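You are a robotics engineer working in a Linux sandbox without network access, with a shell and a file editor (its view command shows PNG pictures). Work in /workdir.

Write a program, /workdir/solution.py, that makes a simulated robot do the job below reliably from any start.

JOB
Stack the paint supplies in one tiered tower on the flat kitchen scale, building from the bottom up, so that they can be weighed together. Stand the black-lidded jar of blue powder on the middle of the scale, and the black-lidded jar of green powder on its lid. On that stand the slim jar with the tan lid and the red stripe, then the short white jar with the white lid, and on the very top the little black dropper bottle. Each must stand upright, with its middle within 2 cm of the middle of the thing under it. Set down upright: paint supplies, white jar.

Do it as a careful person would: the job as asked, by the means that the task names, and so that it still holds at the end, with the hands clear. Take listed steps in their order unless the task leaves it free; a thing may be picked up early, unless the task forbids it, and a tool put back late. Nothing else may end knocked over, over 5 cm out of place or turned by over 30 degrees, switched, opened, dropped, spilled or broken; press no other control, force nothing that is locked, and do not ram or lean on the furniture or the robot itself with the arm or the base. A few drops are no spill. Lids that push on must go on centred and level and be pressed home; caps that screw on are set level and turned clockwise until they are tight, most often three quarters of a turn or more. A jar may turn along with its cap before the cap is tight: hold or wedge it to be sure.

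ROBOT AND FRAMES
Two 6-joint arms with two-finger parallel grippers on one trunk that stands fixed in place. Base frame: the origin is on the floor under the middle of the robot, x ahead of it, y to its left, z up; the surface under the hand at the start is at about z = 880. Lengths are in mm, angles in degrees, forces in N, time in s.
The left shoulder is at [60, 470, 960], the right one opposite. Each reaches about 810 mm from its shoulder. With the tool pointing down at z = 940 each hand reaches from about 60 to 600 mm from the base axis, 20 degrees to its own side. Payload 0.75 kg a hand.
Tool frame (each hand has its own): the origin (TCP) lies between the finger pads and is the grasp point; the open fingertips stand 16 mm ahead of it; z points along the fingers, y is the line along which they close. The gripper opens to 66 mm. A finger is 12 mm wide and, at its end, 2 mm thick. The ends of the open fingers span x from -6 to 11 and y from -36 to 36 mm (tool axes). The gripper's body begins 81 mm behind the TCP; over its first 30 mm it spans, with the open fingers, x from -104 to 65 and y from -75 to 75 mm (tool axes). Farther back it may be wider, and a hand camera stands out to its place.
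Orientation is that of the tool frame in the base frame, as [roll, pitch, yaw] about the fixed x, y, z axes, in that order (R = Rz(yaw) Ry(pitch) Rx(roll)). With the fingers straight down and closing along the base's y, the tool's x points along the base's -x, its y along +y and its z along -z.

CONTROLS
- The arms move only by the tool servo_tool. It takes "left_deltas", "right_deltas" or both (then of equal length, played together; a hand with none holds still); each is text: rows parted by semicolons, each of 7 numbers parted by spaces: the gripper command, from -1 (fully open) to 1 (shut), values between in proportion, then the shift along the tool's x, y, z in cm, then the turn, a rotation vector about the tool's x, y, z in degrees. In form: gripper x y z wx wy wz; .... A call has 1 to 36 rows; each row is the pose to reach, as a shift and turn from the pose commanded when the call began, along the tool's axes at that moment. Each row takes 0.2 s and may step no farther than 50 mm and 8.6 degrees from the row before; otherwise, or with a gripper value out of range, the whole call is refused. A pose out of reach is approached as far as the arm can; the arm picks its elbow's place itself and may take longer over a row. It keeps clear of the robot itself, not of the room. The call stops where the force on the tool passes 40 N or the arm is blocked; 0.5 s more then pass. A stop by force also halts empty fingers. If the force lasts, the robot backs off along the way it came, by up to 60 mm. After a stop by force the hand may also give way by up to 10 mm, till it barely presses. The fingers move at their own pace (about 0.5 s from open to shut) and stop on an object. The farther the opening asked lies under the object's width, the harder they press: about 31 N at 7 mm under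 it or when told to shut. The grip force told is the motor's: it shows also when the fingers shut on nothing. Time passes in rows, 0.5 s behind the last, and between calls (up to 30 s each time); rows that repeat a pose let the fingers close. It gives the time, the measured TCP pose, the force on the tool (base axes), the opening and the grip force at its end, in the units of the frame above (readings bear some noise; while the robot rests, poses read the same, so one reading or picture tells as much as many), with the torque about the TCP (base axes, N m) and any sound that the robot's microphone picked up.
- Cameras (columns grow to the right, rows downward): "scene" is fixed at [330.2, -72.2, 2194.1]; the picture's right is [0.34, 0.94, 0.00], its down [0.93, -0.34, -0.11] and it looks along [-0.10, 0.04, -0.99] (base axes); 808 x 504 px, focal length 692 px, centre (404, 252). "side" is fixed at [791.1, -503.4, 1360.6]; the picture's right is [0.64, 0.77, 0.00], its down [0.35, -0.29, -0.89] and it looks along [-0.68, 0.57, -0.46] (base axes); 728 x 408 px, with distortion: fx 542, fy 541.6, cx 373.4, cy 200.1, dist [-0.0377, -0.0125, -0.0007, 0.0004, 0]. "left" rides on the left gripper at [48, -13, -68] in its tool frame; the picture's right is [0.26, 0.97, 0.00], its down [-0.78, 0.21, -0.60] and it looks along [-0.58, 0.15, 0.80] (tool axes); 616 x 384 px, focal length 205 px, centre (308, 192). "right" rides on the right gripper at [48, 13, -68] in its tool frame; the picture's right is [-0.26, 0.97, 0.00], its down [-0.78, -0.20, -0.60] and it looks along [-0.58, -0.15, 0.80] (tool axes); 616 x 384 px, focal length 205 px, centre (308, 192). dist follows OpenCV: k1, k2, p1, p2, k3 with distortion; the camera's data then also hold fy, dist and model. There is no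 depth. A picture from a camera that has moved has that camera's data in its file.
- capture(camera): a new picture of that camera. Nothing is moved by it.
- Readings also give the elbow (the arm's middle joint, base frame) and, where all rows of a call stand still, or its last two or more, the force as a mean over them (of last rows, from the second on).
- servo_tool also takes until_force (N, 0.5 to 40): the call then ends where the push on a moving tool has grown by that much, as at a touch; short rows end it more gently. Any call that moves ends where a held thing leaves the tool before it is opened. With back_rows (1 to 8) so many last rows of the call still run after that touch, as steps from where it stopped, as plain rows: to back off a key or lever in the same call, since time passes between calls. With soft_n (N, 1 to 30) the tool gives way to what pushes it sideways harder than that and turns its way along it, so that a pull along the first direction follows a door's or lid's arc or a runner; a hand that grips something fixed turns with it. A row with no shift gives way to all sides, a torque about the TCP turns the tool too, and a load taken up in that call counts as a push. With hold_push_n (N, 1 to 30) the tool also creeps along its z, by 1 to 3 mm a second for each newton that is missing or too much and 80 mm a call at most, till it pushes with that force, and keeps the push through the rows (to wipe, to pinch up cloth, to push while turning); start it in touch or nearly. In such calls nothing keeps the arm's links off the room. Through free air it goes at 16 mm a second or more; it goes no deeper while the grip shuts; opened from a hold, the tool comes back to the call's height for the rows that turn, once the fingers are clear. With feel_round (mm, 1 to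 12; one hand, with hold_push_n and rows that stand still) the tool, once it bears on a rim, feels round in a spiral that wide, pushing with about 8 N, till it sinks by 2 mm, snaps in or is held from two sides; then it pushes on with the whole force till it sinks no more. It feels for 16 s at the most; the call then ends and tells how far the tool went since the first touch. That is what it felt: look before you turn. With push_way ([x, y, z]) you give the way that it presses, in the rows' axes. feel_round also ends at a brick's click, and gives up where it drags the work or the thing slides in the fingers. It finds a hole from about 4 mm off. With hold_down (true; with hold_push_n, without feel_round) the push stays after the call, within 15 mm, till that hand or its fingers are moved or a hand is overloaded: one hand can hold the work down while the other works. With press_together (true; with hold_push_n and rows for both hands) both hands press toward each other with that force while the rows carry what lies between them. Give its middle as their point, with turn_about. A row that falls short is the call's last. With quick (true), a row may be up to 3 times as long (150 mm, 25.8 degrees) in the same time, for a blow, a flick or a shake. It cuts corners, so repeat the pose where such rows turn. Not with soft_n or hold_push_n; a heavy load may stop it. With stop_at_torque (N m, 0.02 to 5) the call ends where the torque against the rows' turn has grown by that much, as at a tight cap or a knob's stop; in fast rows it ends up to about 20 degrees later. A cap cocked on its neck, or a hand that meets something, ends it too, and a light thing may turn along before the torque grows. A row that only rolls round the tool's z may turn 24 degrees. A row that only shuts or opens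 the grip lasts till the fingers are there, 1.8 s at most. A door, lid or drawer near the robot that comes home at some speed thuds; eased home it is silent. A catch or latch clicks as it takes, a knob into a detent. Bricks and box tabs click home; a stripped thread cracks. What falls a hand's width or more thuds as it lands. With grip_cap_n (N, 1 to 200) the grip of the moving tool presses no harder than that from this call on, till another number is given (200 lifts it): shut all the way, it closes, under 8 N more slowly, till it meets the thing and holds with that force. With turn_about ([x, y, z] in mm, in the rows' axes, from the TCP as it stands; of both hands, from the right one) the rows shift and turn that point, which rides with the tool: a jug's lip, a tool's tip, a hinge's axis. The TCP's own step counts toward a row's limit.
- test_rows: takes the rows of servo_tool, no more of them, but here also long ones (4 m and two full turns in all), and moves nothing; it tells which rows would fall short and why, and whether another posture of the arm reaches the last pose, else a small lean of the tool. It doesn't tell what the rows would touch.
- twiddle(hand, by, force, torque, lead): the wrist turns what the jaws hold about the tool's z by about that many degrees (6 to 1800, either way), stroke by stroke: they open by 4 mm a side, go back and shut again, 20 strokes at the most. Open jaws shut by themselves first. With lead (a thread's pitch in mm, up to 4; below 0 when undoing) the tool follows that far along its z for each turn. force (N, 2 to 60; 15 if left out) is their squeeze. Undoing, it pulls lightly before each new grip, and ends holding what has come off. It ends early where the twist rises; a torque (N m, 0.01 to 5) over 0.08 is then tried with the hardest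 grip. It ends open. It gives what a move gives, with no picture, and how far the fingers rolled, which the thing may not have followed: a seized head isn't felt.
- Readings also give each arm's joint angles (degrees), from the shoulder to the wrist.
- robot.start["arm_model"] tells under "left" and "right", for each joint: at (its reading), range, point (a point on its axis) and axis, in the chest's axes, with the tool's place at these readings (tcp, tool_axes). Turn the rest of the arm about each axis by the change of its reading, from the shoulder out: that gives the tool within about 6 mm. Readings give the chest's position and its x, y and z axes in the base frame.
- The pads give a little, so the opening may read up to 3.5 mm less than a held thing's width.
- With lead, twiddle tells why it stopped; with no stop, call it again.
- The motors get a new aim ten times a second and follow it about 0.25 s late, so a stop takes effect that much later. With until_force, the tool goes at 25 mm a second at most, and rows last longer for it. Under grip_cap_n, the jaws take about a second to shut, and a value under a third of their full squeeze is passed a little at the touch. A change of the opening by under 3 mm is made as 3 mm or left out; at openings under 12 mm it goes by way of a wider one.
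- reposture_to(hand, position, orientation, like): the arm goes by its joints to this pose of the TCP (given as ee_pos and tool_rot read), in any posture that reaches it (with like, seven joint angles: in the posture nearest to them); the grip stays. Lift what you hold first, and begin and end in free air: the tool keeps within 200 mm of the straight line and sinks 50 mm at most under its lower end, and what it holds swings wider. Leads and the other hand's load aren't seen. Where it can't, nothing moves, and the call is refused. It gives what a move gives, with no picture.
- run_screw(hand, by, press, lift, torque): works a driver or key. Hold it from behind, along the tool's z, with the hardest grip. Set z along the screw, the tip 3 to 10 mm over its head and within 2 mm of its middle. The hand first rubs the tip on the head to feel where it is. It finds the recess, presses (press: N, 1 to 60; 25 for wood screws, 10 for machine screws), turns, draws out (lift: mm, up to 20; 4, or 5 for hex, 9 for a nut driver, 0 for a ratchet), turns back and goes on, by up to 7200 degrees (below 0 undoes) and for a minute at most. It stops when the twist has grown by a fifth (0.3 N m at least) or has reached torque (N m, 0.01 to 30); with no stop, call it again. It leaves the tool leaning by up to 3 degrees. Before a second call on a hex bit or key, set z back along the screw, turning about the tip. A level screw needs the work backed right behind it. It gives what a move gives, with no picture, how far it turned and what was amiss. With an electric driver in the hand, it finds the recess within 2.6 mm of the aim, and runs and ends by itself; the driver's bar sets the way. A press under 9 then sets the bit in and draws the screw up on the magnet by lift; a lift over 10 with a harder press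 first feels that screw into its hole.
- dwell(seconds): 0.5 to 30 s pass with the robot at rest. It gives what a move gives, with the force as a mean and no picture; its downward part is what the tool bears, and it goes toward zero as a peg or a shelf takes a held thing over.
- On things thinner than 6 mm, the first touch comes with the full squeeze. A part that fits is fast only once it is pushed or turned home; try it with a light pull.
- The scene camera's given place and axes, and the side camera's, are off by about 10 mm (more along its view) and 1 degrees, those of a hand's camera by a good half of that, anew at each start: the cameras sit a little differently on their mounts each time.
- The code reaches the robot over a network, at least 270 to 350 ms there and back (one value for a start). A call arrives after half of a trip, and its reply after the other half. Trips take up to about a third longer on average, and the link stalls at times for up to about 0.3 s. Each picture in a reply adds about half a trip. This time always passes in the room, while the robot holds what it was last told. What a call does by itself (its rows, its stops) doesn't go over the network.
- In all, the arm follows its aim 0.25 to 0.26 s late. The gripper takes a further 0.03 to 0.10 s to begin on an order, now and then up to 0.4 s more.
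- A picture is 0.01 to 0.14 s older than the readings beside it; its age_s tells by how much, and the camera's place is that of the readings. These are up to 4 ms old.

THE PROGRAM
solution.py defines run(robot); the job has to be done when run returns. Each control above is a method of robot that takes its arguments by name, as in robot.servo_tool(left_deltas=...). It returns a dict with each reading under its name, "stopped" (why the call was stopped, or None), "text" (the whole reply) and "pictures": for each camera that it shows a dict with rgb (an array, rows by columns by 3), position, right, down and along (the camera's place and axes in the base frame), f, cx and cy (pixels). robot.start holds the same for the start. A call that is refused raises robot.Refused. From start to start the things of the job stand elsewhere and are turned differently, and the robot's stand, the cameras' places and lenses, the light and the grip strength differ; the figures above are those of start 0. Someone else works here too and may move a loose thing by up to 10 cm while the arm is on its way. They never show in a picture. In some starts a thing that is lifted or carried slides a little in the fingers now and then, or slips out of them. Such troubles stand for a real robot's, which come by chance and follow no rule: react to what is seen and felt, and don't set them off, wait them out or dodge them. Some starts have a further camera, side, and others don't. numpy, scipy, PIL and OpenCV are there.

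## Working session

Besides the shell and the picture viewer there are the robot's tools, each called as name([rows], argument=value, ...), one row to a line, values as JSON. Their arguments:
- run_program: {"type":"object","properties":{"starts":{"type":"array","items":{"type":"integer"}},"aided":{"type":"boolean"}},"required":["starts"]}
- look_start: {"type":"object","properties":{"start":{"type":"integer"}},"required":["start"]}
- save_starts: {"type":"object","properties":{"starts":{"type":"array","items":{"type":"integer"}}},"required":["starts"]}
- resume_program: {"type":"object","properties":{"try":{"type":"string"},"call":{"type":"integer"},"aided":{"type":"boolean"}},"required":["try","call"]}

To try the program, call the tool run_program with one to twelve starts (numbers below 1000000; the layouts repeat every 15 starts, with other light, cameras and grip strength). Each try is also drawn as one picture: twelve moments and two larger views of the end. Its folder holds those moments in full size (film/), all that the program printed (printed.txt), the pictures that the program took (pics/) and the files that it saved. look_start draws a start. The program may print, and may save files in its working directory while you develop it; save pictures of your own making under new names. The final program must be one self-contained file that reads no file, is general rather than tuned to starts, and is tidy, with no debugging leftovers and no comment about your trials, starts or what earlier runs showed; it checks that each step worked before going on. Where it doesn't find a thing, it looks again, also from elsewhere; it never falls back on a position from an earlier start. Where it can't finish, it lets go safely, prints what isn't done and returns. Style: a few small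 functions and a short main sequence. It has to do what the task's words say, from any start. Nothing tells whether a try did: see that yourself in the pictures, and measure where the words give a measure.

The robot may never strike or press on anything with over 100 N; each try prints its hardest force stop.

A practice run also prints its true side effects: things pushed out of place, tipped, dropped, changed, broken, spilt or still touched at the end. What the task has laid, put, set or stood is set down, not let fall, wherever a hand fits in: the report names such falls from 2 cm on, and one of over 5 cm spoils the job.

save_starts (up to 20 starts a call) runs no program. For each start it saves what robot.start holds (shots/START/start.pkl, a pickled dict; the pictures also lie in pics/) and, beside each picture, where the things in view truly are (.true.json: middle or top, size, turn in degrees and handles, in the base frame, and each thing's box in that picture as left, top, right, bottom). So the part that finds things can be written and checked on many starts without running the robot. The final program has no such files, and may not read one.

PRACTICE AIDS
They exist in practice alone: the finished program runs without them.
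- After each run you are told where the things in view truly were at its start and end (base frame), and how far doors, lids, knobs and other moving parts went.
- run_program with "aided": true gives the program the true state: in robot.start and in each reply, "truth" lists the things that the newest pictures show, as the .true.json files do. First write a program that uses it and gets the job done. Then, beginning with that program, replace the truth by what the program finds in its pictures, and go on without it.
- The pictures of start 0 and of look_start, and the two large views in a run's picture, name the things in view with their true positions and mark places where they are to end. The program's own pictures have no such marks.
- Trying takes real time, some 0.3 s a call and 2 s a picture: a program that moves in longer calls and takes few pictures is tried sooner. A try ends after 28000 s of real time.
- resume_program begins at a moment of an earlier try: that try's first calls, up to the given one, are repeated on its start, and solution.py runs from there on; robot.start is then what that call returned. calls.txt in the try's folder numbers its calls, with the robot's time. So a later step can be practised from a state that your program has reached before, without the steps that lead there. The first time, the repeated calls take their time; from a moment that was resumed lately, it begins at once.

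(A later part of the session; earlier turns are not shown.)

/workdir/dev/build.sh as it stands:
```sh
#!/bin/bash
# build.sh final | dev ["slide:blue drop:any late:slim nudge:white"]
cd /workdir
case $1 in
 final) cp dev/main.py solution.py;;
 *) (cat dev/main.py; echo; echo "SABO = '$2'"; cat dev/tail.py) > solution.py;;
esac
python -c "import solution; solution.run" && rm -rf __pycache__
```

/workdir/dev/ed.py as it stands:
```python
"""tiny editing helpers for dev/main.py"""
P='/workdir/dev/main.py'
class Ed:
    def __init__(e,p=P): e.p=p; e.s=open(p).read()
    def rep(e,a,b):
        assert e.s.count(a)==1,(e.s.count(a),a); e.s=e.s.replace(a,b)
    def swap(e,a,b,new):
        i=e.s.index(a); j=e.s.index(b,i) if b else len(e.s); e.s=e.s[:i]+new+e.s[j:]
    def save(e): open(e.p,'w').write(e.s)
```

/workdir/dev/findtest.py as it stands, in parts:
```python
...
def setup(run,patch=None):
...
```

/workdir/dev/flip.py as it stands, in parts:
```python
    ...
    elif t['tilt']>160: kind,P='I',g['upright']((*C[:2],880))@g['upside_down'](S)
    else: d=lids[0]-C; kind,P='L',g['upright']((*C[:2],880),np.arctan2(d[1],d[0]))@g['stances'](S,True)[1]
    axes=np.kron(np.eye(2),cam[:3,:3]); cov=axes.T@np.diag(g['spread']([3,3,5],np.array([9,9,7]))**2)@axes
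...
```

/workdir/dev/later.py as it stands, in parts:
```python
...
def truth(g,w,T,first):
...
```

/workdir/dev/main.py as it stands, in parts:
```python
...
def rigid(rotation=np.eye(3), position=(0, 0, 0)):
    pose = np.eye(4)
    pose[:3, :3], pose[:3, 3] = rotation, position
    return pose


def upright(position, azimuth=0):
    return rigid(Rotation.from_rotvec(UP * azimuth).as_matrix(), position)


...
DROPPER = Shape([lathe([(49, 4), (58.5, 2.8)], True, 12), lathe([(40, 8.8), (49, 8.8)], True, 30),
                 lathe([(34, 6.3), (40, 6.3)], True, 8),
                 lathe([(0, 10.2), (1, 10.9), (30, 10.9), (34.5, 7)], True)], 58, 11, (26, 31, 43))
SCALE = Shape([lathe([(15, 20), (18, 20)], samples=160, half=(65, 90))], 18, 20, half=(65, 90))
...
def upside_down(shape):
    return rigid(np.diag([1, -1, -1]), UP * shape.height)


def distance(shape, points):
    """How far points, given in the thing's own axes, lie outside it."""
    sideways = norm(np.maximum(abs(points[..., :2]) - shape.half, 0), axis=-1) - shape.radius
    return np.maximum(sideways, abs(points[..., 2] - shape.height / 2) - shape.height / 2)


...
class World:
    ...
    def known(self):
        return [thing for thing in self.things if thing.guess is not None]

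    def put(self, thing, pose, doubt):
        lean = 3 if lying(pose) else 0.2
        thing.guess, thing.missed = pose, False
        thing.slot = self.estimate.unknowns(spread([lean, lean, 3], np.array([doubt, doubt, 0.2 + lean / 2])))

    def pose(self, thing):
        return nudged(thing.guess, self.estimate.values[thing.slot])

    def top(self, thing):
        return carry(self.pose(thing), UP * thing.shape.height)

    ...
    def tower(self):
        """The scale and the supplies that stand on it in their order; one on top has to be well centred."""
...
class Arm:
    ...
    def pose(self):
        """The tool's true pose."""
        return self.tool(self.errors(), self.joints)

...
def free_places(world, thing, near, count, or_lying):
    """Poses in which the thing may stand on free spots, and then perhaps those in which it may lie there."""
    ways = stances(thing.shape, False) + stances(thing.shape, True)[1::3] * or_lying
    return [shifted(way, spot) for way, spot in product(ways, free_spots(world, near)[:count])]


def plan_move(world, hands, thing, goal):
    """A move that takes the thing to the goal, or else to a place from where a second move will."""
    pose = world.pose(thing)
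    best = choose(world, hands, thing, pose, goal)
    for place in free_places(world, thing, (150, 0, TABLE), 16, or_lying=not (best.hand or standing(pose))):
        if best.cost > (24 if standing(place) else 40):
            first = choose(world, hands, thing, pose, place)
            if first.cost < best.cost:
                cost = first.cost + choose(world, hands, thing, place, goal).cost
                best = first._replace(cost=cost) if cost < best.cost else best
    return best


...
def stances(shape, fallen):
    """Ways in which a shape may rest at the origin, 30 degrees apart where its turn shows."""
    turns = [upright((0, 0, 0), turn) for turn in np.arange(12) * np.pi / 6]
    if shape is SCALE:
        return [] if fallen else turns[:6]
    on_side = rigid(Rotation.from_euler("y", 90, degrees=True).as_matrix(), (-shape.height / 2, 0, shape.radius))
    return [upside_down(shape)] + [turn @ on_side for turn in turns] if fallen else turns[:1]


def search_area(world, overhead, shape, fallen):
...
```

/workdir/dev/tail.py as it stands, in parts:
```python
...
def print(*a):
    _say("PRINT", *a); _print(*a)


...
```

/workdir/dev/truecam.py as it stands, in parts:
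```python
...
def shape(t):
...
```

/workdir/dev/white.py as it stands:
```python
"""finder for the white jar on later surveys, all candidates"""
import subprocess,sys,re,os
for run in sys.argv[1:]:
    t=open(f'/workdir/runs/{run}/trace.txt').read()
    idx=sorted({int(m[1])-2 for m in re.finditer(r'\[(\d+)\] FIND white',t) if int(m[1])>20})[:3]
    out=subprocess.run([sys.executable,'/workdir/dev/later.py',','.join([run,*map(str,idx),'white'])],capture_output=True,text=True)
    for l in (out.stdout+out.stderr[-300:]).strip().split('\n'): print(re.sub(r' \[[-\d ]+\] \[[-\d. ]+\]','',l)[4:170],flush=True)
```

```bash
cd /workdir && export OMP_NUM_THREADS=1 OPENBLAS_NUM_THREADS=1; cat > dev/lyingplan.py <<'E'
"""planning for fallen things: . direct, o dear, r upright relay, l lay-down relay, c after clearing, X none; last = upside down"""
import os,sys,time,numpy as np; sys.path.insert(0,'/workdir/dev')
import findtest as F, later as Lt
rng=np.random.default_rng(1); tot=bad=0; slow=0
for run in sys.argv[1:]:
    g,w,o,hands,T=F.setup('runs/'+run,Lt.PATCH); P,_=Lt.truth(g,w,T,None); s=''
    for th,p in P.items(): w.put(th,p,2)
    w.ground=g['cv2'].convexHull(np.float32([w.pose(t)[:2,3] for t in w.known()])); under=w.scale
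    for th in w.supplies:
        goal=g['upright'](w.top(under)); s+=' '+th.name[:2]+':'; ways=g['stances'](th.shape,True)
        for way in (ways[1:]+ways[:1])[::1 if 'white' in th.name else 2]:
            for _ in range(50):
                mid=P[th][:3,3]+np.r_[rng.uniform(-45,45,2),0]; p=g['shifted'](way,mid)
                pts=np.vstack([g['carry'](p,q.points) for q in th.shape.parts])
                if all(g['distance'](t.shape,g['carry'](np.linalg.inv(w.pose(t)),pts)).min()>2 for t in w.things if t is not th): break
            w.put(th,p,2); t0=time.time(); pl=g['plan_move'](w,hands,th,goal); c=pl.cost; slow=max(slow,time.time()-t0)
            if c==np.inf:
                keep={t:t.guess for t in w.supplies if t is not th and t not in w.tower()}
                for t in keep: t.guess=None
                ch='c' if g['plan_move'](w,hands,th,goal).cost<np.inf else 'X'
                for t in keep: t.guess=keep[t]
            else: ch=('.' if c<24 else 'o') if pl.place is goal else 'l' if g['lying'](pl.place) else 'r'
            s+=ch; tot+=1; bad+=ch=='X'
        w.put(th,goal,1); under=th
    print(run[4:],s,'%.0fs'%slow,flush=True)
print(bad,'of',tot)
E
(timeout 560 python dev/findtest.py runs/021_start{38,39,40,42,43} runs/019_start{27,31,34,35,36,37} runs/018_start{28,29,30,32,33} > /tmp/a.txt 2>&1 & timeout 560 python dev/lyingplan.py 021_start41 021_start39 021_start40 019_start35 > /tmp/b.txt 2>&1; wait); cut -c1-150 /tmp/a.txt | head -50; cat /tmp/b.txt
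```

```text
== 021_start38 18s
  blue  err 2    n 6 true  0.98 v0 [0.27 0.49 0.00 0.52 0.00] t[0.02 0.28 0.23] | false  
  green err 5    n 6 true  0.73 v0 [0.27 0.00 0.40 0.00 0.36] t[0.28 0.20 0.20] | false  
  kitch err 2    n 6 true  1.35 v0 [0.31 0.26 0.28 0.40 0.40] t[]          | false  0.25 v0 [0.10 0.00 0.08 0.20 0.17] t[] [311.  -2.]
  slim  err 3    n 6 true  1.33 v0 [0.46 0.00 0.42 0.36 0.40] t[0.18 0.24 0.21 0.27] | false  
  white err 4    n18 true  0.44 v1 [0.11 0.34 0.00 0.29 0.00] t[]          | false -0.26 v1 [0.04 0.00 0.00 0.00 0.00] t[] 
  dropp err 4    n 6 true  0.93 v0 [0.59 0.34 0.00 0.00 0.30] t[]          | false -0.22 v0 [0.35 0.06 0.00 -0.19 -0.14] t[] 
== 021_start39 24s
  blue  err 4    n 6 true  1.16 v0 [0.45 0.49 0.00 0.52 0.00] t[0.05 0.27 0.24] | false  
  green err 3    n 6 true  0.94 v0 [0.33 0.00 0.33 0.31 0.27] t[0.07 0.29 0.24 0.18] | false  
  kitch err 6    n11 true  0.96 v1 [0.23 -0.01 0.25 0.34 0.45] t[]         | false  
  slim  err 3    n 6 true  0.76 v0 [0.22 0.00 0.44 0.00 0.40] t[0.02 0.27 0.12] | false  
  white err 2    n18 true  0.47 v1 [0.09 0.31 0.00 0.37 0.00] t[]          | false -0.28 v2 [0.02 0.00 0.00 0.00 0.00] t[] 
  dropp err 2    n 6 true  0.88 v0 [0.11 0.43 0.00 0.32 0.32] t[]          | false -0.36 v0 [0.11 0.00 0.00 -0.17 0.00] t[] 
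== 021_start40 16s
  blue  err 8    n 6 true  1.00 v0 [0.30 0.47 0.00 0.53 0.00] t[0.09 0.33 0.28] | false  
  green err 8    n 6 true  1.38 v0 [0.41 0.00 0.36 0.50 0.41] t[0.23 0.21 0.19 0.10] | false  
  kitch err 7    n 6 true  1.12 v0 [0.13 0.32 0.26 0.42 0.30] t[]          | false -0.00 v0 [0.05 0.00 0.00 0.10 0.15] t[] 
  slim  err 8    n 6 true  1.21 v0 [0.39 0.00 0.40 0.38 0.33] t[0.21 0.15 0.23 0.16] | false  
  white err 6    n 6 true  1.00 v0 [0.26 0.18 0.00 0.43 0.43] t[]          | false -0.56 v0 [0.07 -0.19 0.00 -0.23 0.09] t[] 
  dropp err 6    n 6 true  0.56 v0 [0.41 0.00 0.00 0.15 0.30] t[]          | false  0.19 v0 [0.45 -0.07 0.00 -0.08 0.18] t[] [328. -91.]
TURN TURN TURN TURN == 021_start42 25s
  blue  err 2    n 6 true  1.12 v0 [0.39 0.47 0.00 0.55 0.00] t[0.12 0.28 0.23] | false  
  green err 4    n 6 true  0.93 v0 [0.43 0.00 0.37 0.00 0.44] t[0.24 0.26 0.31] | false -0.22 v0 [0.08 0.00 0.00 0.00 0.00] t[0.25] 
  kitch err 4    n 6 true  1.20 v0 [0.37 0.38 0.30 0.45 0.00] t[]          | false  
  slim  err 3    n 6 true  0.80 v0 [0.34 0.00 0.38 0.00 0.39] t[0.08 0.27 0.30] | false  
  white err 2    n 6 true  0.66 v0 [0.55 0.14 0.00 0.27 0.00] t[]          | false  
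  dropp err 1    n52 true  0.21 v0 [0.17 0.00 0.00 0.00 0.00 0.35 0.00] t[] | false  0.06 v2 [0.16 -0.12 0.00 0.00 0.15 0.00 0.17 0.00 0.00] t[] 
== 021_start43 18s
  blue  err 2    n 6 true  1.11 v0 [0.41 0.52 0.00 0.48 0.00] t[0.09 0.36 0.14] | false  
  green err 1    n 6 true  1.03 v0 [0.36 0.00 0.43 0.00 0.54] t[0.09 0.20 0.22] | false  
  kitch err 1    n 6 true  1.32 v0 [0.19 0.28 0.31 0.38 0.47] t[]          | false -0.14 v0 [0.07 0.00 0.00 0.00 0.09] t[] 
  slim  err 1    n 6 true  0.77 v0 [0.27 0.00 0.41 0.00 0.39] t[0.10 0.25 0.30] | false  
  white err 2    n 6 true  1.40 v0 [0.43 0.44 0.00 0.39 0.43] t[]          | false  
  dropp err 3    n18 true  0.48 v0 [0.11 0.33 0.00 0.08 0.26] t[]          | false -0.15 v2 [0.15 0.00 0.00 0.00 -0.00] t[] 
TURN TURN TURN TURN TURN TURN TURN TURN == 019_start27 32s
  blue  err 5    n 6 true  0.90 v0 [0.29 0.42 0.00 0.49 0.00] t[0.06 0.24 0.32] | false  
  green err 1    n 6 true  0.95 v0 [0.37 0.00 0.39 0.00 0.49] t[0.27 0.25 0.28] | false  0.18 v0 [0.08 0.00 -0.05 -0.05 0.49] t[0.06 0.28] [ 439. -133
  kitch err 1    n 6 true  1.35 v0 [0.16 0.43 0.26 0.44 0.37] t[]          | false -0.59 v0 [0.02 0.00 -0.07 -0.24 0.00] t[] 
  slim  err 1    n 6 true  1.15 v0 [0.38 0.00 0.39 0.31 0.37] t[0.06 0.33 0.14 0.12] | false  
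  white err 4    n18 true  0.43 v1 [0.12 0.35 0.00 0.26 0.00] t[]          | false -0.28 v2 [0.02 0.00 0.00 0.00 0.00] t[] 
  dropp err LOST n68 true -0.11 v0 [0.19 0.00 0.00 0.00 0.00] t[]          | false -0.10 v1 [0.08 -0.11 0.00 0.08 0.00 0.08 0.00 0.07 0.00 0.00 0.00] 
== 019_start31 26s
  blue  err 3    n 6 true  1.05 v0 [0.37 0.45 0.00 0.52 0.00] t[0.25 0.22 0.29] | false -0.28 v0 [0.04 0.00 0.00 -0.02 0.00] t[0.46] 
  green err 1    n 6 true  1.02 v0 [0.38 0.00 0.44 0.00 0.50] t[0.08 0.14 0.09] | false  
  kitch err 2    n16 true  0.50 v1 [0.26 0.00 -0.01 0.27 0.27] t[]         | false -0.34 v1 [0.14 -0.26 -0.02 0.11 0.00] t[] 
  slim  err 2    n 6 true  0.82 v0 [0.33 0.00 0.36 0.00 0.43] t[0.03 0.24 0.09] | false  
  white err 4    n 6 true  0.89 v0 [0.31 0.16 0.00 0.33 0.39] t[]          | false  
  dropp err 5    n18 true  0.53 v0 [0.17 0.37 0.00 0.28 0.00] t[]          | false -0.22 v2 [0.11 0.00 0.00 0.00 -0.03] t[] 
== 019_start34 16s
start41  bl:......l gr:......l sl:......l wh:........o...l dr:......X 22s
start39  bl:......l gr:......l sl:......l wh:.....l..o...l dr:......X 39s
```

```bash
cd /workdir && python - <<'E'
import sys; sys.path.insert(0,'dev')
from ed import Ed
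e=Ed()
e.rep('''    turns = [upright((0, 0, 0), turn) for turn in np.arange(12) * np.pi / 6]
    if shape is SCALE:
        return [] if fallen else turns[:6]
    on_side = rigid(Rotation.from_euler("y", 90, degrees=True).as_matrix(), (-shape.height / 2, 0, shape.radius))
    return [upside_down(shape)] + [turn @ on_side for turn in turns] if fallen else turns[:1]
''','''    if shape is SCALE:
        return [] if fallen else [upright((0, 0, 0), turn) for turn in np.radians(range(0, 180, 30))]
    if not fallen:
        return [np.eye(4)]
    return on_its_side(shape, 30) + ([] if shape is DROPPER else [upside_down(shape)])
''')
e.rep('''def distance(shape, points):''','''def on_its_side(shape, degrees):
    """Poses of a shape that lies at the origin, turned in steps of so many degrees."""
    pose = rigid(Rotation.from_euler("y", 90, degrees=True).as_matrix(), (-shape.height / 2, 0, shape.radius))
    return [upright((0, 0, 0), turn) @ pose for turn in np.radians(range(0, 360, degrees))]


def distance(shape, points):''')
e.rep("ways = stances(thing.shape, False) + stances(thing.shape, True)[1::3] * or_lying","ways = [np.eye(4)] + (on_its_side(thing.shape, 90) if or_lying else [])")
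e.save()
E
sed -i "s/g\['stances'\](S,True)\[1\]/g['stances'](S,True)[0]/" dev/flip.py; sed -i 's/(ways\[1:\]+ways\[:1\])/ways/' dev/lyingplan.py
rm -rf runs/00[1-5]_* runs/00[7-9]_*; dev/build.sh dev "drop:white"
```

```text
(no output)
```

run_program(starts=[10,33,39,26,14], aided=true)

```text
start 10: the program ran to its end; ended at 575 s after 309 calls; force stops 0; side effects: none; picture: runs/023_start10/film.png
truly, at the start (base frame, mm): powder paint jar middle [317.0, 362.0, 923.0], turned -73.0 degrees; kitchen scale middle [290.0, 64.0, 889.0], turned -98.0 degrees; powder paint jar middle [386.0, -154.0, 923.0], turned -43.0 degrees; lid middle [317.0, 362.0, 962.0], turned -73.0 degrees; pigment jar middle [313.0, -120.0, 921.0], turned 91.0 degrees; lid middle [386.0, -154.0, 962.0], turned -44.0 degrees; glitter jar middle [460.0, 220.0, 897.0], turned -90.0 degrees; lid middle [313.0, -120.0, 962.0], turned 92.0 degrees; scent dropper middle [400.0, 330.0, 902.0], turned -90.0 degrees; lid middle [460.0, 220.0, 913.0], turned -90.0 degrees; dropper cap middle [400.0, 330.0, 928.0], turned -90.0 degrees; kitchen scale tare button middle [197.0, 22.0, 899.0], slid to -0.0 (shut 0.0, open 2.0); teaspoon middle [485.0, -470.0, 887.0], turned -82.0 degrees; jig middle [532.0, -450.0, 887.0], turned -85.0 degrees; jig middle [539.0, -517.0, 887.0], turned -81.0 degrees; locking forceps middle [544.0, 92.0, 886.0], turned -76.0 degrees
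truly, at the end (base frame, mm): powder paint jar middle [294.0, 61.0, 941.0], turned -110.0 degrees; kitchen scale middle [290.0, 64.0, 889.0], turned -98.0 degrees; powder paint jar middle [293.0, 57.0, 1030.0], turned -41.0 degrees; lid middle [294.0, 61.0, 980.0], turned -110.0 degrees; pigment jar middle [290.0, 54.0, 1118.0], turned 104.0 degrees; lid middle [293.0, 57.0, 1069.0], turned -41.0 degrees; glitter jar middle [289.0, 52.0, 1180.0], turned 92.0 degrees; lid middle [290.0, 54.0, 1159.0], turned 104.0 degrees; scent dropper middle [286.0, 56.0, 1223.0], turned -129.0 degrees; lid middle [289.0, 52.0, 1196.0], turned 92.0 degrees; dropper cap middle [286.0, 56.0, 1249.0], turned -129.0 degrees; kitchen scale tare button middle [197.0, 22.0, 899.0], slid to -0.0 (shut 0.0, open 2.0); bead string middle [535.0, 385.0, 896.0], turned -89.0 degrees; teaspoon middle [485.0, -470.0, 887.0], turned -82.0 degrees; bead string middle [536.0, 394.0, 896.0], turned -89.0 degrees; bead string middle [535.0, 381.0, 888.0], turned -89.0 degrees
truly, parts that move: kitchen scale tare button slides from 0 (shut) to 2 (open) mm: -0 at the start, -0 to -0 on the way, -0 at the end; forceps ring handle turns from 0 (shut) to 24 (open) degrees: 0 at the start, 0 to 0 on the way, 0 at the end; powder box latch turns from 0 (shut) to 115 (open) degrees: 115 at the start, 115 to 115 on the way, 115 at the end; gas valve knob turns from 0 (shut) to 180 (open) degrees: 90 at the start, 90 to 90 on the way, 90 at the end; igniter button slides from 0 (shut) to 5 (open) mm: -0 at the start, -0 to -0 on the way, -0 at the end
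the white jar is not in the hand
the white jar has slid far in the hand
The tower is complete.

start 33: the program ran to its end; ended at 428 s after 219 calls; force stops 0; side effects: none; picture: runs/023_start33/film.png
truly, at the start (base frame, mm): powder paint jar middle [306.0, 321.0, 923.0], turned 59.0 degrees; kitchen scale middle [380.0, 50.0, 889.0], turned -90.0 degrees; powder paint jar middle [379.0, -96.0, 923.0], turned -94.0 degrees; lid middle [306.0, 321.0, 962.0], turned 59.0 degrees; pigment jar middle [259.0, -109.0, 921.0], turned -100.0 degrees; lid middle [379.0, -96.0, 962.0], turned -94.0 degrees; glitter jar middle [460.0, 220.0, 897.0], turned -90.0 degrees; lid middle [259.0, -109.0, 962.0], turned -100.0 degrees; scent dropper middle [400.0, 330.0, 902.0], turned -90.0 degrees; lid middle [460.0, 220.0, 913.0], turned -90.0 degrees; dropper cap middle [400.0, 330.0, 928.0], turned -90.0 degrees; teaspoon middle [485.0, -470.0, 887.0], turned -82.0 degrees; kitchen scale tare button middle [294.0, -5.0, 899.0], slid to -0.0 (shut 0.0, open 2.0); jig middle [532.0, -450.0, 887.0], turned -85.0 degrees; jig middle [539.0, -517.0, 887.0], turned -81.0 degrees; jig middle [563.0, -448.0, 887.0], turned -89.0 degrees
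truly, at the end (base frame, mm): powder paint jar middle [380.0, 52.0, 941.0], turned 38.0 degrees; kitchen scale middle [380.0, 50.0, 889.0], turned -90.0 degrees; powder paint jar middle [382.0, 50.0, 1030.0], turned -88.0 degrees; lid middle [380.0, 52.0, 980.0], turned 38.0 degrees; pigment jar middle [381.0, 47.0, 1118.0], turned -104.0 degrees; lid middle [382.0, 50.0, 1069.0], turned -88.0 degrees; glitter jar middle [387.0, 44.0, 1180.0], turned -78.0 degrees; lid middle [381.0, 47.0, 1159.0], turned -104.0 degrees; scent dropper middle [385.0, 45.0, 1223.0], turned -118.0 degrees; lid middle [388.0, 44.0, 1196.0], turned -78.0 degrees; dropper cap middle [385.0, 45.0, 1249.0], turned -118.0 degrees; kitchen scale tare button middle [294.0, -5.0, 899.0], slid to -0.0 (shut 0.0, open 2.0); bead string middle [535.0, 385.0, 896.0], turned -89.0 degrees; bead string middle [536.0, 394.0, 896.0], turned -89.0 degrees; bead string middle [535.0, 381.0, 888.0], turned -89.0 degrees; bead string middle [537.0, 399.0, 888.0], turned -89.0 degrees
truly, parts that move: kitchen scale tare button slides from 0 (shut) to 2 (open) mm: -0 at the start, -0 to -0 on the way, -0 at the end; forceps ring handle turns from 0 (shut) to 24 (open) degrees: 0 at the start, 0 to 0 on the way, 0 at the end; powder box latch turns from 0 (shut) to 115 (open) degrees: 115 at the start, 115 to 115 on the way, 115 at the end; gas valve knob turns from 0 (shut) to 180 (open) degrees: 90 at the start, 90 to 90 on the way, 90 at the end; igniter button slides from 0 (shut) to 5 (open) mm: -0 at the start, -0 to -0 on the way, -0 at the end
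the white jar is not in the hand
The tower is complete.

start 39: the program ran to its end; ended at 725 s after 349 calls; force stops 2, the hardest at 40 N; side effects: none; picture: runs/023_start39/film.png
truly, at the start (base frame, mm): powder paint jar middle [271.0, 255.0, 923.0], turned -73.0 degrees; kitchen scale middle [374.0, -78.0, 889.0], turned 89.0 degrees; powder paint jar middle [479.0, -251.0, 923.0], turned 157.0 degrees; lid middle [271.0, 255.0, 962.0], turned -73.0 degrees; pigment jar middle [318.0, -290.0, 921.0], turned -91.0 degrees; lid middle [479.0, -251.0, 962.0], turned 157.0 degrees; glitter jar middle [460.0, 120.0, 897.0], turned -90.0 degrees; lid middle [318.0, -290.0, 962.0], turned -91.0 degrees; scent dropper middle [400.0, 230.0, 902.0], turned -90.0 degrees; lid middle [460.0, 120.0, 913.0], turned -90.0 degrees; dropper cap middle [400.0, 230.0, 928.0], turned -90.0 degrees; kitchen scale tare button middle [461.0, -25.0, 899.0], slid to -0.0 (shut 0.0, open 2.0); locking forceps middle [544.0, -8.0, 886.0], turned -76.0 degrees; gas valve knob middle [610.0, -282.0, 1076.0], turned to 90.0 degrees (shut 0.0, open 180.0); forceps ring handle middle [556.0, 13.0, 885.0], turned to 0.0 degrees (shut 0.0, open 24.0); igniter button middle [612.0, -319.0, 1096.0], slid to -0.0 (shut 0.0, open 5.0)
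truly, at the end (base frame, mm): powder paint jar middle [371.0, -73.0, 941.0], turned -87.0 degrees; kitchen scale middle [374.0, -78.0, 889.0], turned 89.0 degrees; powder paint jar middle [372.0, -73.0, 1030.0], turned -179.0 degrees; lid middle [371.0, -73.0, 980.0], turned -87.0 degrees; pigment jar middle [373.0, -75.0, 1118.0], turned -80.0 degrees; lid middle [372.0, -73.0, 1069.0], turned -179.0 degrees; glitter jar middle [371.0, -75.0, 1180.0], turned -177.0 degrees; lid middle [373.0, -75.0, 1159.0], turned -80.0 degrees; scent dropper middle [370.0, -71.0, 1223.0], turned 173.0 degrees; lid middle [371.0, -75.0, 1196.0], turned -177.0 degrees; dropper cap middle [370.0, -71.0, 1249.0], turned 173.0 degrees; skirt collar pack middle [535.0, 346.0, 897.0], turned -89.0 degrees; skirt collar pack middle [534.0, 396.0, 897.0], turned -89.0 degrees; bead string middle [536.0, 294.0, 896.0], turned -89.0 degrees; bead string middle [535.0, 285.0, 896.0], turned -89.0 degrees; bead string middle [537.0, 299.0, 888.0], turned -89.0 degrees
truly, parts that move: kitchen scale tare button slides from 0 (shut) to 2 (open) mm: -0 at the start, -0 to -0 on the way, -0 at the end; gas valve knob turns from 0 (shut) to 180 (open) degrees: 90 at the start, 90 to 90 on the way, 90 at the end; forceps ring handle turns from 0 (shut) to 24 (open) degrees: 0 at the start, 0 to 0 on the way, 0 at the end; igniter button slides from 0 (shut) to 5 (open) mm: -0 at the start, -0 to -0 on the way, -0 at the end; bead box lid turns from 0 (shut) to 110 (open) degrees: -0 at the start, -0 to -0 on the way, -0 at the end; powder box latch turns from 0 (shut) to 115 (open) degrees: 115 at the start, 115 to 115 on the way, 115 at the end
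the white jar is not in the hand
the white jar has slid far in the hand
the left hand's move ended early: stopped in row 12 (left hand): the arm was blocked (forearm on something outside); the commanded pose is now the measured one
the left hand's move ended early: stopped in row 12 (left hand): the arm was blocked; the commanded pose is now the measured one
the left hand's move ended early: stopped in row 12 (left hand): the arm was blocked (forearm on something outside); the commanded pose is now the measured one
the left hand's move ended early: stopped in row 8 (left hand): the arm was blocked (forearm on something outside); the commanded pose is now the measured one
the white jar has slid far in the hand
the left hand's move ended early: stopped in row 2 (left hand): the force on the tool passed its limit at 40 N (the readings are from after the stop); the commanded pose is now the measured one
the left hand's move ended early: stopped in row 2 (left hand): the force on the tool passed its limit at 40 N (the readings are from after the stop); the commanded pose is now the measured one
The tower is complete.

start 26: the program ran to its end; ended at 635 s after 325 calls; force stops 0; side effects: none; picture: runs/023_start26/film.png
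truly, at the start (base frame, mm): powder paint jar middle [323.0, 368.0, 923.0], turned 105.0 degrees; kitchen scale middle [380.0, 50.0, 889.0], turned -90.0 degrees; powder paint jar middle [418.0, -136.0, 923.0], turned -59.0 degrees; lid middle [323.0, 368.0, 962.0], turned 105.0 degrees; pigment jar middle [353.0, -248.0, 921.0], turned -92.0 degrees; lid middle [418.0, -136.0, 962.0], turned -59.0 degrees; glitter jar middle [460.0, 220.0, 897.0], turned -90.0 degrees; lid middle [353.0, -248.0, 962.0], turned -92.0 degrees; scent dropper middle [400.0, 330.0, 902.0], turned -90.0 degrees; lid middle [460.0, 220.0, 913.0], turned -90.0 degrees; kitchen scale tare button middle [294.0, -5.0, 899.0], slid to -0.0 (shut 0.0, open 2.0); dropper cap middle [400.0, 330.0, 928.0], turned -90.0 degrees; gas valve knob middle [611.0, -182.0, 1076.0], turned to 90.0 degrees (shut 0.0, open 180.0); locking forceps middle [544.0, 92.0, 886.0], turned -76.0 degrees; igniter button middle [612.0, -219.0, 1096.0], slid to -0.0 (shut 0.0, open 5.0); gas torch middle [619.0, -212.0, 1109.0], turned -75.0 degrees
truly, at the end (base frame, mm): powder paint jar middle [383.0, 50.0, 941.0], turned 73.0 degrees; kitchen scale middle [380.0, 50.0, 889.0], turned -90.0 degrees; powder paint jar middle [384.0, 50.0, 1030.0], turned -36.0 degrees; lid middle [383.0, 50.0, 980.0], turned 73.0 degrees; pigment jar middle [384.0, 49.0, 1118.0], turned -75.0 degrees; lid middle [384.0, 50.0, 1069.0], turned -36.0 degrees; glitter jar middle [382.0, 50.0, 1180.0], turned -179.0 degrees; lid middle [384.0, 49.0, 1159.0], turned -75.0 degrees; scent dropper middle [380.0, 52.0, 1223.0], turned -123.0 degrees; lid middle [382.0, 50.0, 1196.0], turned -179.0 degrees; dropper cap middle [380.0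, 52.0, 1249.0], turned -123.0 degrees; kitchen scale tare button middle [294.0, -5.0, 899.0], slid to -0.0 (shut 0.0, open 2.0); teaspoon middle [485.0, -470.0, 887.0], turned -82.0 degrees; bead string middle [535.0, 385.0, 896.0], turned -89.0 degrees; bead string middle [536.0, 394.0, 896.0], turned -89.0 degrees; bead string middle [535.0, 381.0, 888.0], turned -89.0 degrees
truly, parts that move: kitchen scale tare button slides from 0 (shut) to 2 (open) mm: -0 at the start, -0 to -0 on the way, -0 at the end; gas valve knob turns from 0 (shut) to 180 (open) degrees: 90 at the start, 90 to 90 on the way, 90 at the end; igniter button slides from 0 (shut) to 5 (open) mm: -0 at the start, -0 to -0 on the way, -0 at the end; forceps ring handle turns from 0 (shut) to 24 (open) degrees: 0 at the start, 0 to 0 on the way, 0 at the end; powder box latch turns from 0 (shut) to 115 (open) degrees: 115 at the start, 115 to 115 on the way, 115 at the end
the white jar is not in the hand
the white jar has slid far in the hand
the white jar has slid far in the hand
The tower is complete.

start 14: the program ran to its end; ended at 586 s after 289 calls; force stops 0; side effects: none; picture: runs/023_start14/film.png
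truly, at the start (base frame, mm): powder paint jar middle [242.0, 108.0, 923.0], turned -144.0 degrees; kitchen scale middle [403.0, -61.0, 889.0], turned 178.0 degrees; powder paint jar middle [416.0, -238.0, 923.0], turned 53.0 degrees; lid middle [242.0, 108.0, 962.0], turned -145.0 degrees; pigment jar middle [262.0, -183.0, 921.0], turned 45.0 degrees; lid middle [416.0, -238.0, 962.0], turned 53.0 degrees; glitter jar middle [460.0, 120.0, 897.0], turned -90.0 degrees; lid middle [262.0, -183.0, 962.0], turned 46.0 degrees; scent dropper middle [400.0, 230.0, 902.0], turned -90.0 degrees; lid middle [460.0, 120.0, 913.0], turned -90.0 degrees; kitchen scale tare button middle [351.0, 27.0, 899.0], slid to -0.0 (shut 0.0, open 2.0); dropper cap middle [400.0, 230.0, 928.0], turned -90.0 degrees; gas valve knob middle [611.0, -282.0, 1076.0], turned to 90.0 degrees (shut 0.0, open 180.0); igniter button middle [612.0, -319.0, 1096.0], slid to -0.0 (shut 0.0, open 5.0); gas torch middle [619.0, -312.0, 1109.0], turned -75.0 degrees; jig middle [582.0, -114.0, 889.0], turned -76.0 degrees
truly, at the end (base frame, mm): powder paint jar middle [405.0, -65.0, 941.0], turned -129.0 degrees; kitchen scale middle [403.0, -61.0, 889.0], turned 178.0 degrees; powder paint jar middle [407.0, -63.0, 1030.0], turned 69.0 degrees; lid middle [405.0, -65.0, 980.0], turned -129.0 degrees; pigment jar middle [407.0, -63.0, 1118.0], turned 40.0 degrees; lid middle [407.0, -62.0, 1069.0], turned 69.0 degrees; glitter jar middle [406.0, -62.0, 1180.0], turned -154.0 degrees; lid middle [407.0, -63.0, 1159.0], turned 40.0 degrees; scent dropper middle [406.0, -61.0, 1223.0], turned -112.0 degrees; lid middle [406.0, -62.0, 1196.0], turned -154.0 degrees; teaspoon middle [485.0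, -570.0, 887.0], turned -82.0 degrees; jig middle [532.0, -550.0, 887.0], turned -85.0 degrees; igniter button middle [612.0, -319.0, 1096.0], slid to -0.0 (shut 0.0, open 5.0); gas torch middle [619.0, -312.0, 1109.0], turned -75.0 degrees; jig middle [563.0, -548.0, 887.0], turned -89.0 degrees; gas valve knob middle [611.0, -282.0, 1076.0], turned to 90.0 degrees (shut 0.0, open 180.0)
truly, parts that move: kitchen scale tare button slides from 0 (shut) to 2 (open) mm: -0 at the start, -0 to -0 on the way, -0 at the end; gas valve knob turns from 0 (shut) to 180 (open) degrees: 90 at the start, 90 to 90 on the way, 90 at the end; igniter button slides from 0 (shut) to 5 (open) mm: -0 at the start, -0 to -0 on the way, -0 at the end; forceps ring handle turns from 0 (shut) to 24 (open) degrees: 0 at the start, 0 to 0 on the way, 0 at the end; powder box latch turns from 0 (shut) to 115 (open) degrees: 115 at the start, 115 to 115 on the way, 115 at the end; microwave door turns from 0 (shut) to 100 (open) degrees: 0 at the start, 0 to 0 on the way, 0 at the end; bead box lid turns from 0 (shut) to 110 (open) degrees: -0 at the start, -0 to -0 on the way, -0 at the end
the white jar is not in the hand
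The tower is complete.
```

```bash
cd /workdir; for s in 10 39 26 14; do echo == $s; awk '/SABO/{f=1} f' runs/023_start$s/trace.txt | grep -E -B1 "PLAN|slid far" | grep -E "PLAN|hold" | cut -c1-165; done; echo; awk '/slid far/{f=1} f' runs/023_start39/trace.txt | grep -E "swing|PRINT|glide|hold|grip" | head -24 | cut -c1-150
```

```text
== 10
[146] PLAN white jar left cost 37.6 height 11 tilt -25 q [ 34.4  33.6  74.8 -16.3  88.2 -42.7] spot [286.5 210.  899.5] RELAY-LIE LYING offs [5.4 3.1 6.5]
[185] PLAN white jar left cost 12.8 height 26 tilt 35 q [35.2 25.7 92.3 19.6 90.7 32.2] spot [ 296.9   49.9 1162.2]  LYING offs [5.5 3.  6.7]
[202]   hold white j open=31.7 s=0.25 foot [ 332.3  181.  1178.7] in [35.   0.1 26.2] lean [ 0.1 -0.2] err [  8.3  -6.  -16.3] tilt 3
[239] PLAN white jar left cost 7.5 height 26 tilt 40 q [ 42.  -12.2 153.    0.5 -11.   -0.6] spot [ 297.4   49.7 1162.4]   offs [5.3 3.1 6.5]
[273] PLAN dropper bottle left cost 7.9 height 26 tilt 40 q [ 22.   -4.8 145.2   0.1 -10.7  -0.2] spot [ 296.3   47.4 1199.6]   offs [5.3 3.2 6.7 2.5]
== 39
[131] PLAN white jar left cost 22.4 height 26 tilt -20 q [ 40.9  40.6  60.7  12.3  62.9 -37.9] spot [ 373.   -77.3 1162.3]  LYING offs [4.7 1.3 2.9]
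[149]   hold white j open=32.2 s=0.23 foot [ 373.2  -75.9 1167. ] in [ 42.9   0.4 -13.9] lean [-0.3  0.1] err [  1.2  -0.9 -14. ] tilt 2
[181] PLAN white jar left cost 33.9 height 11 tilt -40 q [ 47.   22.  105.1   0.7   3.2  -0.7] spot [286.5  70.  899.5] RELAY-LIE LYING-INVERTED offs [5.  1.4 2.8]
[214] PLAN white jar left cost 19.9 height 26 tilt -0 q [57.2 27.8 81.1  1.7 72.2 58.3] spot [ 372.9  -76.7 1162.6]  LYING offs [5.7 1.5 3. ]
[232]   hold white j open=31.1 s=0.22 foot [ 372.5  -77.3 1170. ] in [44.2 -0.4  0.4] lean [-0.1  0.5] err [ -2.5  -4.3 -16. ] tilt 4
[281] PLAN white jar left cost 11.1 height 26 tilt 30 q [ 54.9  12.9 127.7  -0.  -20.4   0.1] spot [ 372.9  -76.6 1162.7]   offs [5.7 1.6 3.2]
[317] PLAN dropper bottle left cost 15.6 height 26 tilt -0 q [31.4 23.8 87.7  0.7 70.6 22.1] spot [ 371.1  -77.  1199.9]  LYING offs [5.9 1.4 3.  1.9]
== 26
[151] PLAN white jar left cost 18.9 height 26 tilt 5 q [25.5 32.  74.4  3.5 75.7 57.6] spot [ 378.7   49.2 1162.3]  LYING offs [3.4 1.6 1.5]
[171]   hold white j open=32.0 s=0.24 foot [ 400.   185.3 1181.1] in [44.1 -0.1  5.5] lean [-0.4  0.4] err [ -3.    2.3 -15.9] tilt 3
[196] PLAN white jar left cost 19.7 height 26 tilt 35 q [ 58.8  -2.  135.5 -55.8  40.1 -77.4] spot [ 379.9   49.2 1162.5]  LYING offs [3.3 1.7 1.7]
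[215]   hold white j open=31.0 s=0.25 foot [ 378.9   48.4 1163.9] in [38.8 -0.2 24.9] lean [ 0.6 -0.2] err [ -4.1   1.4 -17.1] tilt 1
[250] PLAN white jar left cost 8.3 height 26 tilt 40 q [ 42.9  -3.9 143.9  -0.4 -10.2   0.5] spot [ 380.5   49.  1162.5]   offs [3.3 1.7 1.5]
[287] PLAN dropper bottle left cost 7.8 height 26 tilt 35 q [ 22.4  -5.6 150.7   0.2 -20.3  -0.3] spot [ 379.2   49.3 1199.9]   offs [3.2 1.5 1.4 1.8]
== 14
[150] PLAN white jar left cost 34.5 height 11 tilt -40 q [ 50.2  31.9  84.2 -45.8  47.3 -99.1] spot [216.5  35.  899.5] RELAY-LIE LYING offs [3.3 2.7 2.2]
[182] PLAN white jar left cost 30.9 height 11 tilt -40 q [ 83.7  23.2  97.6 -42.8  60.5 -77.1] spot [251.5 140.  899.5] RELAY-LIE LYING offs [3.3 3.1 2.3]
[220] PLAN white jar left cost 19.9 height 26 tilt 30 q [46.3 27.5 87.5 21.1 87.2 40.5] spot [ 405.5  -68.5 1162.8]  LYING offs [3.2 3.1 2.4]
[254] PLAN dropper bottle left cost 15.2 height 43 tilt 20 q [ 35.2   5.5 145.6  -0.2 -41.2   0.1] spot [ 404.1  -66.  1200. ]   offs [3.2 3.2 2.4 2.9]

[149] PRINT the white jar has slid far in the hand
[150]   glide [-15.5  -0.   55. ] left [0.4 1.4 1.7] [ 0.2 -0.1  0.2] q [  1.1 -26.6   2.3] F [1.6, -0.7, -7.9]
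[151]   swing left [0.4 1.8 0.8] [-0.1 -0.3  0.4] q [ 57.7 -58.3 128.6   2.6  74.7   0.4]
[152]   swing left [ 4.7  2.6 -2.6] [-0.1  0.1  1. ] q [ 58.4  12.5 135.3   1.5 -76.3   1.6]
[153]   hold white j open=32.2 s=-1.00 foot [ 302.    60.1 1007.6] in [ 42.9   0.4 -13.9] lean [-0.1 -0. ] err [  2.    0.1 -16.4] tilt 2
[154] PRINT the left hand's move ended early: stopped in row 12 (left hand): the arm was blocked (forearm on something outside); the commanded pose is
[155]   glide [-15.4  -0.1  64.1] left [  3.4  -0.5 -10.7] [0.3 1.  0. ] q [  2.  -76.2   2. ] F [8.6, -8.6, -10.6]
[156]   swing left [0.6 0.  0.3] [-0.   0.4  0.1] q [ 55.9  10.2 140.5   1.8 -79.6   1.2]
[157]   hold white j open=32.2 s=-1.00 foot [ 307.2   92.3 1005. ] in [ 42.9   0.4 -13.9] lean [-0.4 -0. ] err [  3.2   0.3 -16. ] tilt 1
[158] PRINT the left hand's move ended early: stopped in row 12 (left hand): the arm was blocked; the commanded pose is now the measured one
[159]   glide [-15.4  -0.1  64.9] left [  2.8   1.2 -10.5] [0.2 1.  0.3] q [  1.6 -78.9   2. ] F [9.2, -8.1, -10.5]
[160]   swing left [-1.6 -1.1  1.8] [ 0.1  0.3 -0.5] q [ 53.4   7.7 145.7   2.2 -82.6   1.2]
[161]   hold white j open=32.2 s=-1.00 foot [ 310.   124.  1003.4] in [ 42.9   0.4 -13.9] lean [-0.3  0.2] err [  3.   -1.  -16.6] tilt 1
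[162] PRINT the left hand's move ended early: stopped in row 12 (left hand): the arm was blocked (forearm on something outside); the commanded pose is
[163]   glide [ 0.   0.  -2.5] left [-0.1  0.1 -3.7] [ 0.   0.2 -0.1] q [  2.3 -91.3   1.4] F [-3.6, 2.7, -0.6]
[164]   glide [ 0.   0.  -2.5] left [ 0.   0.1 -4. ] [-0.   0.5  0.1] q [  2.1 -91.8   1.5] F [-5.2, 4.5, 3.8]
[165]   glide [ 0.   0.  -2.5] left [ 0.3 -0.3 -4.1] [ 0.   0.5 -0. ] q [  2.1 -92.2   1.5] F [-6.5, 4.8, 8.5]
[166]   hold white j open=32.2 s=-1.00 foot [435.3 133.7 929.6] in [ 42.9   0.4 -13.9] lean [-2.2  1.9] err [  5.3  -3.3 -16.4] tilt 1
[167]   grip -1 65.9
[168] PRINT the left hand's move ended early: stopped in row 8 (left hand): the arm was blocked (forearm on something outside); the commanded pose is 
[169]   swing left [ 0.6  1.3 -0.9] [-0.6  0.3  0.3] q [ 47.  -59.8 128.5   1.1  73.3   1.5]
[170]   grip -1 65.9
[175]   swing left [ 1.8 -0.3  1.4] [0.9 1.  0.2] q [ 41.5 -60.1 129.9   1.7  73.5   1.5]
[176]   swing left [ 1.1 -2.3  0.3] [ 0.2 -0.1 -0.1] q [ 22.7 -59.2 128.9   3.4  74.9  -0.8]
```

```bash
cd /workdir && sed -n '/^\[232\]   hold/,/^\[281\] PLAN/p' runs/023_start39/trace.txt | grep -E "swing|PRINT|glide|hold|grip|FIND" | cut -c1-140 | head -30; for r in 022_start8 022_start39; do grep -B4 -m1 "blue powder jar has slid" runs/$r/trace.txt | grep hold | cut -c1-150; done
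```

```text
[232]   hold white j open=31.1 s=0.22 foot [ 372.5  -77.3 1170. ] in [44.2 -0.4  0.4] lean [-0.1  0.5] err [ -2.5  -4.3 -16. ] tilt 4
[232] PRINT the white jar has slid far in the hand
[233]   glide [-16.5  -0.   55. ] left [ 0.5 -2.5  2.7] [-0.2 -0.3 -0.4] q [0.4 8.2 2.1] F [2.2, -1.3, -7.9]
[234]   swing left [-4.9 -0.3  4.3] [-0.7  0.9 -2.6] q [ 75.9 -58.4 129.3  -2.5  74.3   6.4]
[235]   swing left [-28.7  -6.9  -2.4] [-0.5  1.7 -5.2] q [ 69.2 -16.5 150.    4.9 -40.8  -3.3]
[236]   hold white j open=31.1 s=-1.00 foot [ 201.1  104.4 1008.5] in [44.2 -0.4  0.4] lean [-1.8 -0.6] err [  3.1   0.4 -15.5] tilt 4
[237]   glide [  82.4   71.9 -106.8] left [-1.   2.2 -3. ] [0.5 0.5 0.3] q [  1.9 -63.9   1.2] F [-6.1, 5.7, 8.2]
[238]   hold white j open=31.1 s=-1.00 foot [305.6  66.9 904.6] in [44.2 -0.4  0.4] lean [0.1 0.7] err [  3.6  -2.1 -15.4] tilt 3
[239]   hold white j open=31.1 s=-1.00 foot [305.7  66.8 904.6] in [44.2 -0.4  0.4] lean [0.1 0.7] err [  3.7  -1.2 -15.4] tilt 3
[240]   glide [ -1.7   1.7 -18.9] left [  0.3   1.  -15.2] [0.1 2.2 0. ] q [  1.9 -67.5   0.7] F [-6.8, 7.6, 24.0]
[241]   hold white j open=31.1 s=-1.00 foot [305.8  67.9 901. ] in [44.2 -0.4  0.4] lean [-1.1  1.9] err [  2.8  -2.1 -16. ] tilt 2
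[242]   glide [ 0.   0.  -2.5] left [ 0.9  0.6 -2.8] [0.1 0.1 0.1] q [  1.9 -67.7   0.8] F [-9.0, 15.3, 26.0]
[243]   glide [ 0.   0.  -2.5] left [-0.1  0.1 -3. ] [-0.   0.4 -0.1] q [  2.1 -68.2   0.7] F [-9.4, 17.9, 30.2]
[244] PRINT the left hand's move ended early: stopped in row 2 (left hand): the force on the tool passed its limit at 40 N (the readings are
[245]   glide [-16.5  -0.   87.7] left [ 2.7  0.7 -9. ] [-0.2  1.1 -0.1] q [  2.4 -50.5   0.5] F [0.0, -1.9, -13.1]
[246]   swing left [ 0.7 -0.7  2.2] [-0.5  0.3  0.1] q [ 70.9 -22.7 156.1   1.4 -40.3   0.6]
[247]   hold white j open=31.1 s=-1.00 foot [ 170.7  128.4 1002.5] in [44.2 -0.4  0.4] lean [-0.5 -0.6] err [  2.7   0.4 -15.5] tilt 4
[248]   glide [  92.9   98.9 -101. ] left [-1.3 -0.5 -2.3] [0.6 0.5 0.1] q [  1.6 -67.4   1.4] F [-6.3, 7.9, 6.7]
[249]   hold white j open=31.1 s=-1.00 foot [307.5 103.5 904.5] in [44.2 -0.4  0.4] lean [0.3 0.8] err [  3.5  -1.5 -14.5] tilt 3
[250]   hold white j open=31.1 s=-1.00 foot [307.6 103.4 904.5] in [44.2 -0.4  0.4] lean [0.3 0.8] err [  3.6  -1.6 -14.5] tilt 3
[251]   glide [ -1.9  -0.5 -17.7] left [  0.1   0.7 -14.1] [ 0.5  2.1 -0. ] q [  1.7 -70.9   1.3] F [-1.7, 6.9, 24.6]
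[252]   hold white j open=31.1 s=-1.00 foot [306.3 102.8 900.2] in [44.2 -0.4  0.4] lean [-0.7  2. ] err [  3.3  -2.2 -16.8] tilt 2
[253]   glide [ 0.   0.  -2.5] left [ 1.1  0.9 -2.8] [-0.   0.3  0. ] q [  1.9 -71.4   1.2] F [-8.8, 16.4, 29.3]
[254] PRINT the left hand's move ended early: stopped in row 2 (left hand): the force on the tool passed its limit at 40 N (the readings are
[255]   glide [-16.5  -0.   88.8] left [ 2.9  0.4 -7.4] [-0.2  0.8  0.1] q [  1.4 -50.3   1.6] F [-1.1, -2.0, -13.7]
[256]   swing left [ 0.7 -0.3  1.9] [-0.4  0.2 -0.3] q [ 68.6 -12.6 147.3   2.3 -41.6   0.1]
[257]   hold white j open=31.1 s=-1.00 foot [ 203.3   88.1 1003.7] in [44.2 -0.4  0.4] lean [-0.2 -0.5] err [  1.3   0.1 -15.3] tilt 4
[258]   glide [  91.8  101.5 -102.2] left [ 0.1 -0.2 -2.3] [0.6 0.8 0.5] q [  1.  -62.5   1.7] F [-5.6, 7.9, 5.5]
[259]   hold white j open=31.1 s=-1.00 foot [342.3  69.7 904.8] in [44.2 -0.4  0.4] lean [0.1 1.1] err [  3.3  -1.3 -15.2] tilt 3
[260]   hold white j open=31.1 s=-1.00 foot [342.4  69.6 904.8] in [44.2 -0.4  0.4] lean [0.1 1.2] err [  3.4  -1.4 -15.2] tilt 3
[18]   hold blue po open=53.7 s=0.66 foot [276.5 234.4 880.2] in [31.5 -0.2 31.9] lean [-0.1  0.2] err [-0.5  0.4  0.2] tilt 0
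[20]   hold blue po open=42.2 s=0.14 foot [275.5 233.6 944.8] in [63.  -0.2 63.3] lean [0.1 0.1] err [ 6.5 -5.4  5.8] tilt 6
[18]   hold blue po open=53.6 s=0.30 foot [274.7 258.1 962.9] in [44.4 -0.3 54.5] lean [-1.   1.5] err [3.7 0.1 0.9] tilt 1
[20]   hold blue po open=51.4 s=0.19 foot [422.2  58.9 961.9] in [72.3 -0.6 89.2] lean [-0.3  0.5] err [  3.2  -0.1 -37.1] tilt 6
```

```bash
cd /workdir && export OMP_NUM_THREADS=1 OPENBLAS_NUM_THREADS=1 && cat dev/replay.py; python dev/show.py runs/023_start26 165:0 171:1 209:0 215:1 >/dev/null 2>&1; grep -E "^\[(16[0-9]|17[01]|20[5-9]|21[0-5])\] +hold" runs/023_start26/trace.txt | cut -c1-60
```

```text
import sys,pickle,numpy as np
class End(BaseException): pass
class Kinds:
    def __init__(s): s.sq={}
    def __call__(s,n,kw):
        if n=='capture': return 'cap'
        if n=='servo_tool':
            side='left_deltas' if 'left_deltas' in kw else 'right_deltas'
            v=float(kw[side].split()[0]); old=s.sq.get(side,-1); s.sq[side]=v
            if v!=old: return 'grip'
        return 'move'
class Fake:
    class Refused(Exception): pass
    def __init__(s,log):
        s.log=log; s.i=0; s.start=log[0][2]; s.last=s.start; k=Kinds(); s.K=[k(*l[:2]) for l in log]; s.kind=Kinds()
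    def __getattr__(s,n):
        def call(**kw):
            k=s.kind(n,kw); L=s.log
            if k=='move':
                while s.i+1<len(L) and s.K[s.i+1]=='move':
                    s.i+=1
                    if not isinstance(L[s.i][2],str): s.last=dict(L[s.i][2],_i=s.i)
                return s.last
            while True:
                s.i+=1
                if s.i>=len(L): raise End
                if s.K[s.i]==k and (k!='cap' or L[s.i][1]==kw): break
            r=dict(L[s.i][2],_i=s.i)
            if k=='grip': s.last=r
            return r
        return call
def load(aided,patch=None):
    src=open('/workdir/dev/main.py').read()
    src=src.replace('> tolerance + 4','> tolerance + 4000')
    for a,b in (patch or []):
        assert a in src,a
        src=src.replace(a,b)
    g={'__name__':'sol'}; exec(compile(src+"\nSABO=str()\n"+open('/workdir/dev/tail.py').read(),'sol','exec'),g); return g
def replay(run,aided,patch=None):
    g=load(aided,patch)
    try: g['run'](Fake(pickle.load(open(run+'/log.pkl','rb'))),False)
    except End: pass
    return g
if __name__=='__main__':
    g=replay(sys.argv[1],len(sys.argv)>2)
    open('/tmp/trace.txt','w').write('\n'.join(g['_TXT'])); pickle.dump(g['_OUT'],open(sys.argv[1]+'/out.pkl','wb'))
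[167]   hold white j open=32.0 s=0.63 foot [474.2 236.4 899.
[169]   hold white j open=32.0 s=0.58 foot [475.  236.3 983.
[171]   hold white j open=32.0 s=0.24 foot [ 400.   185.3 11
[209]   hold white j open=32.3 s=0.66 foot [343.9 244.3 899.
[211]   hold white j open=32.3 s=0.56 foot [343.6 244.2 986.
[213]   hold white j open=31.0 s=0.27 foot [ 401.8  188.2 12
[215]   hold white j open=31.0 s=0.25 foot [ 378.9   48.4 11
```

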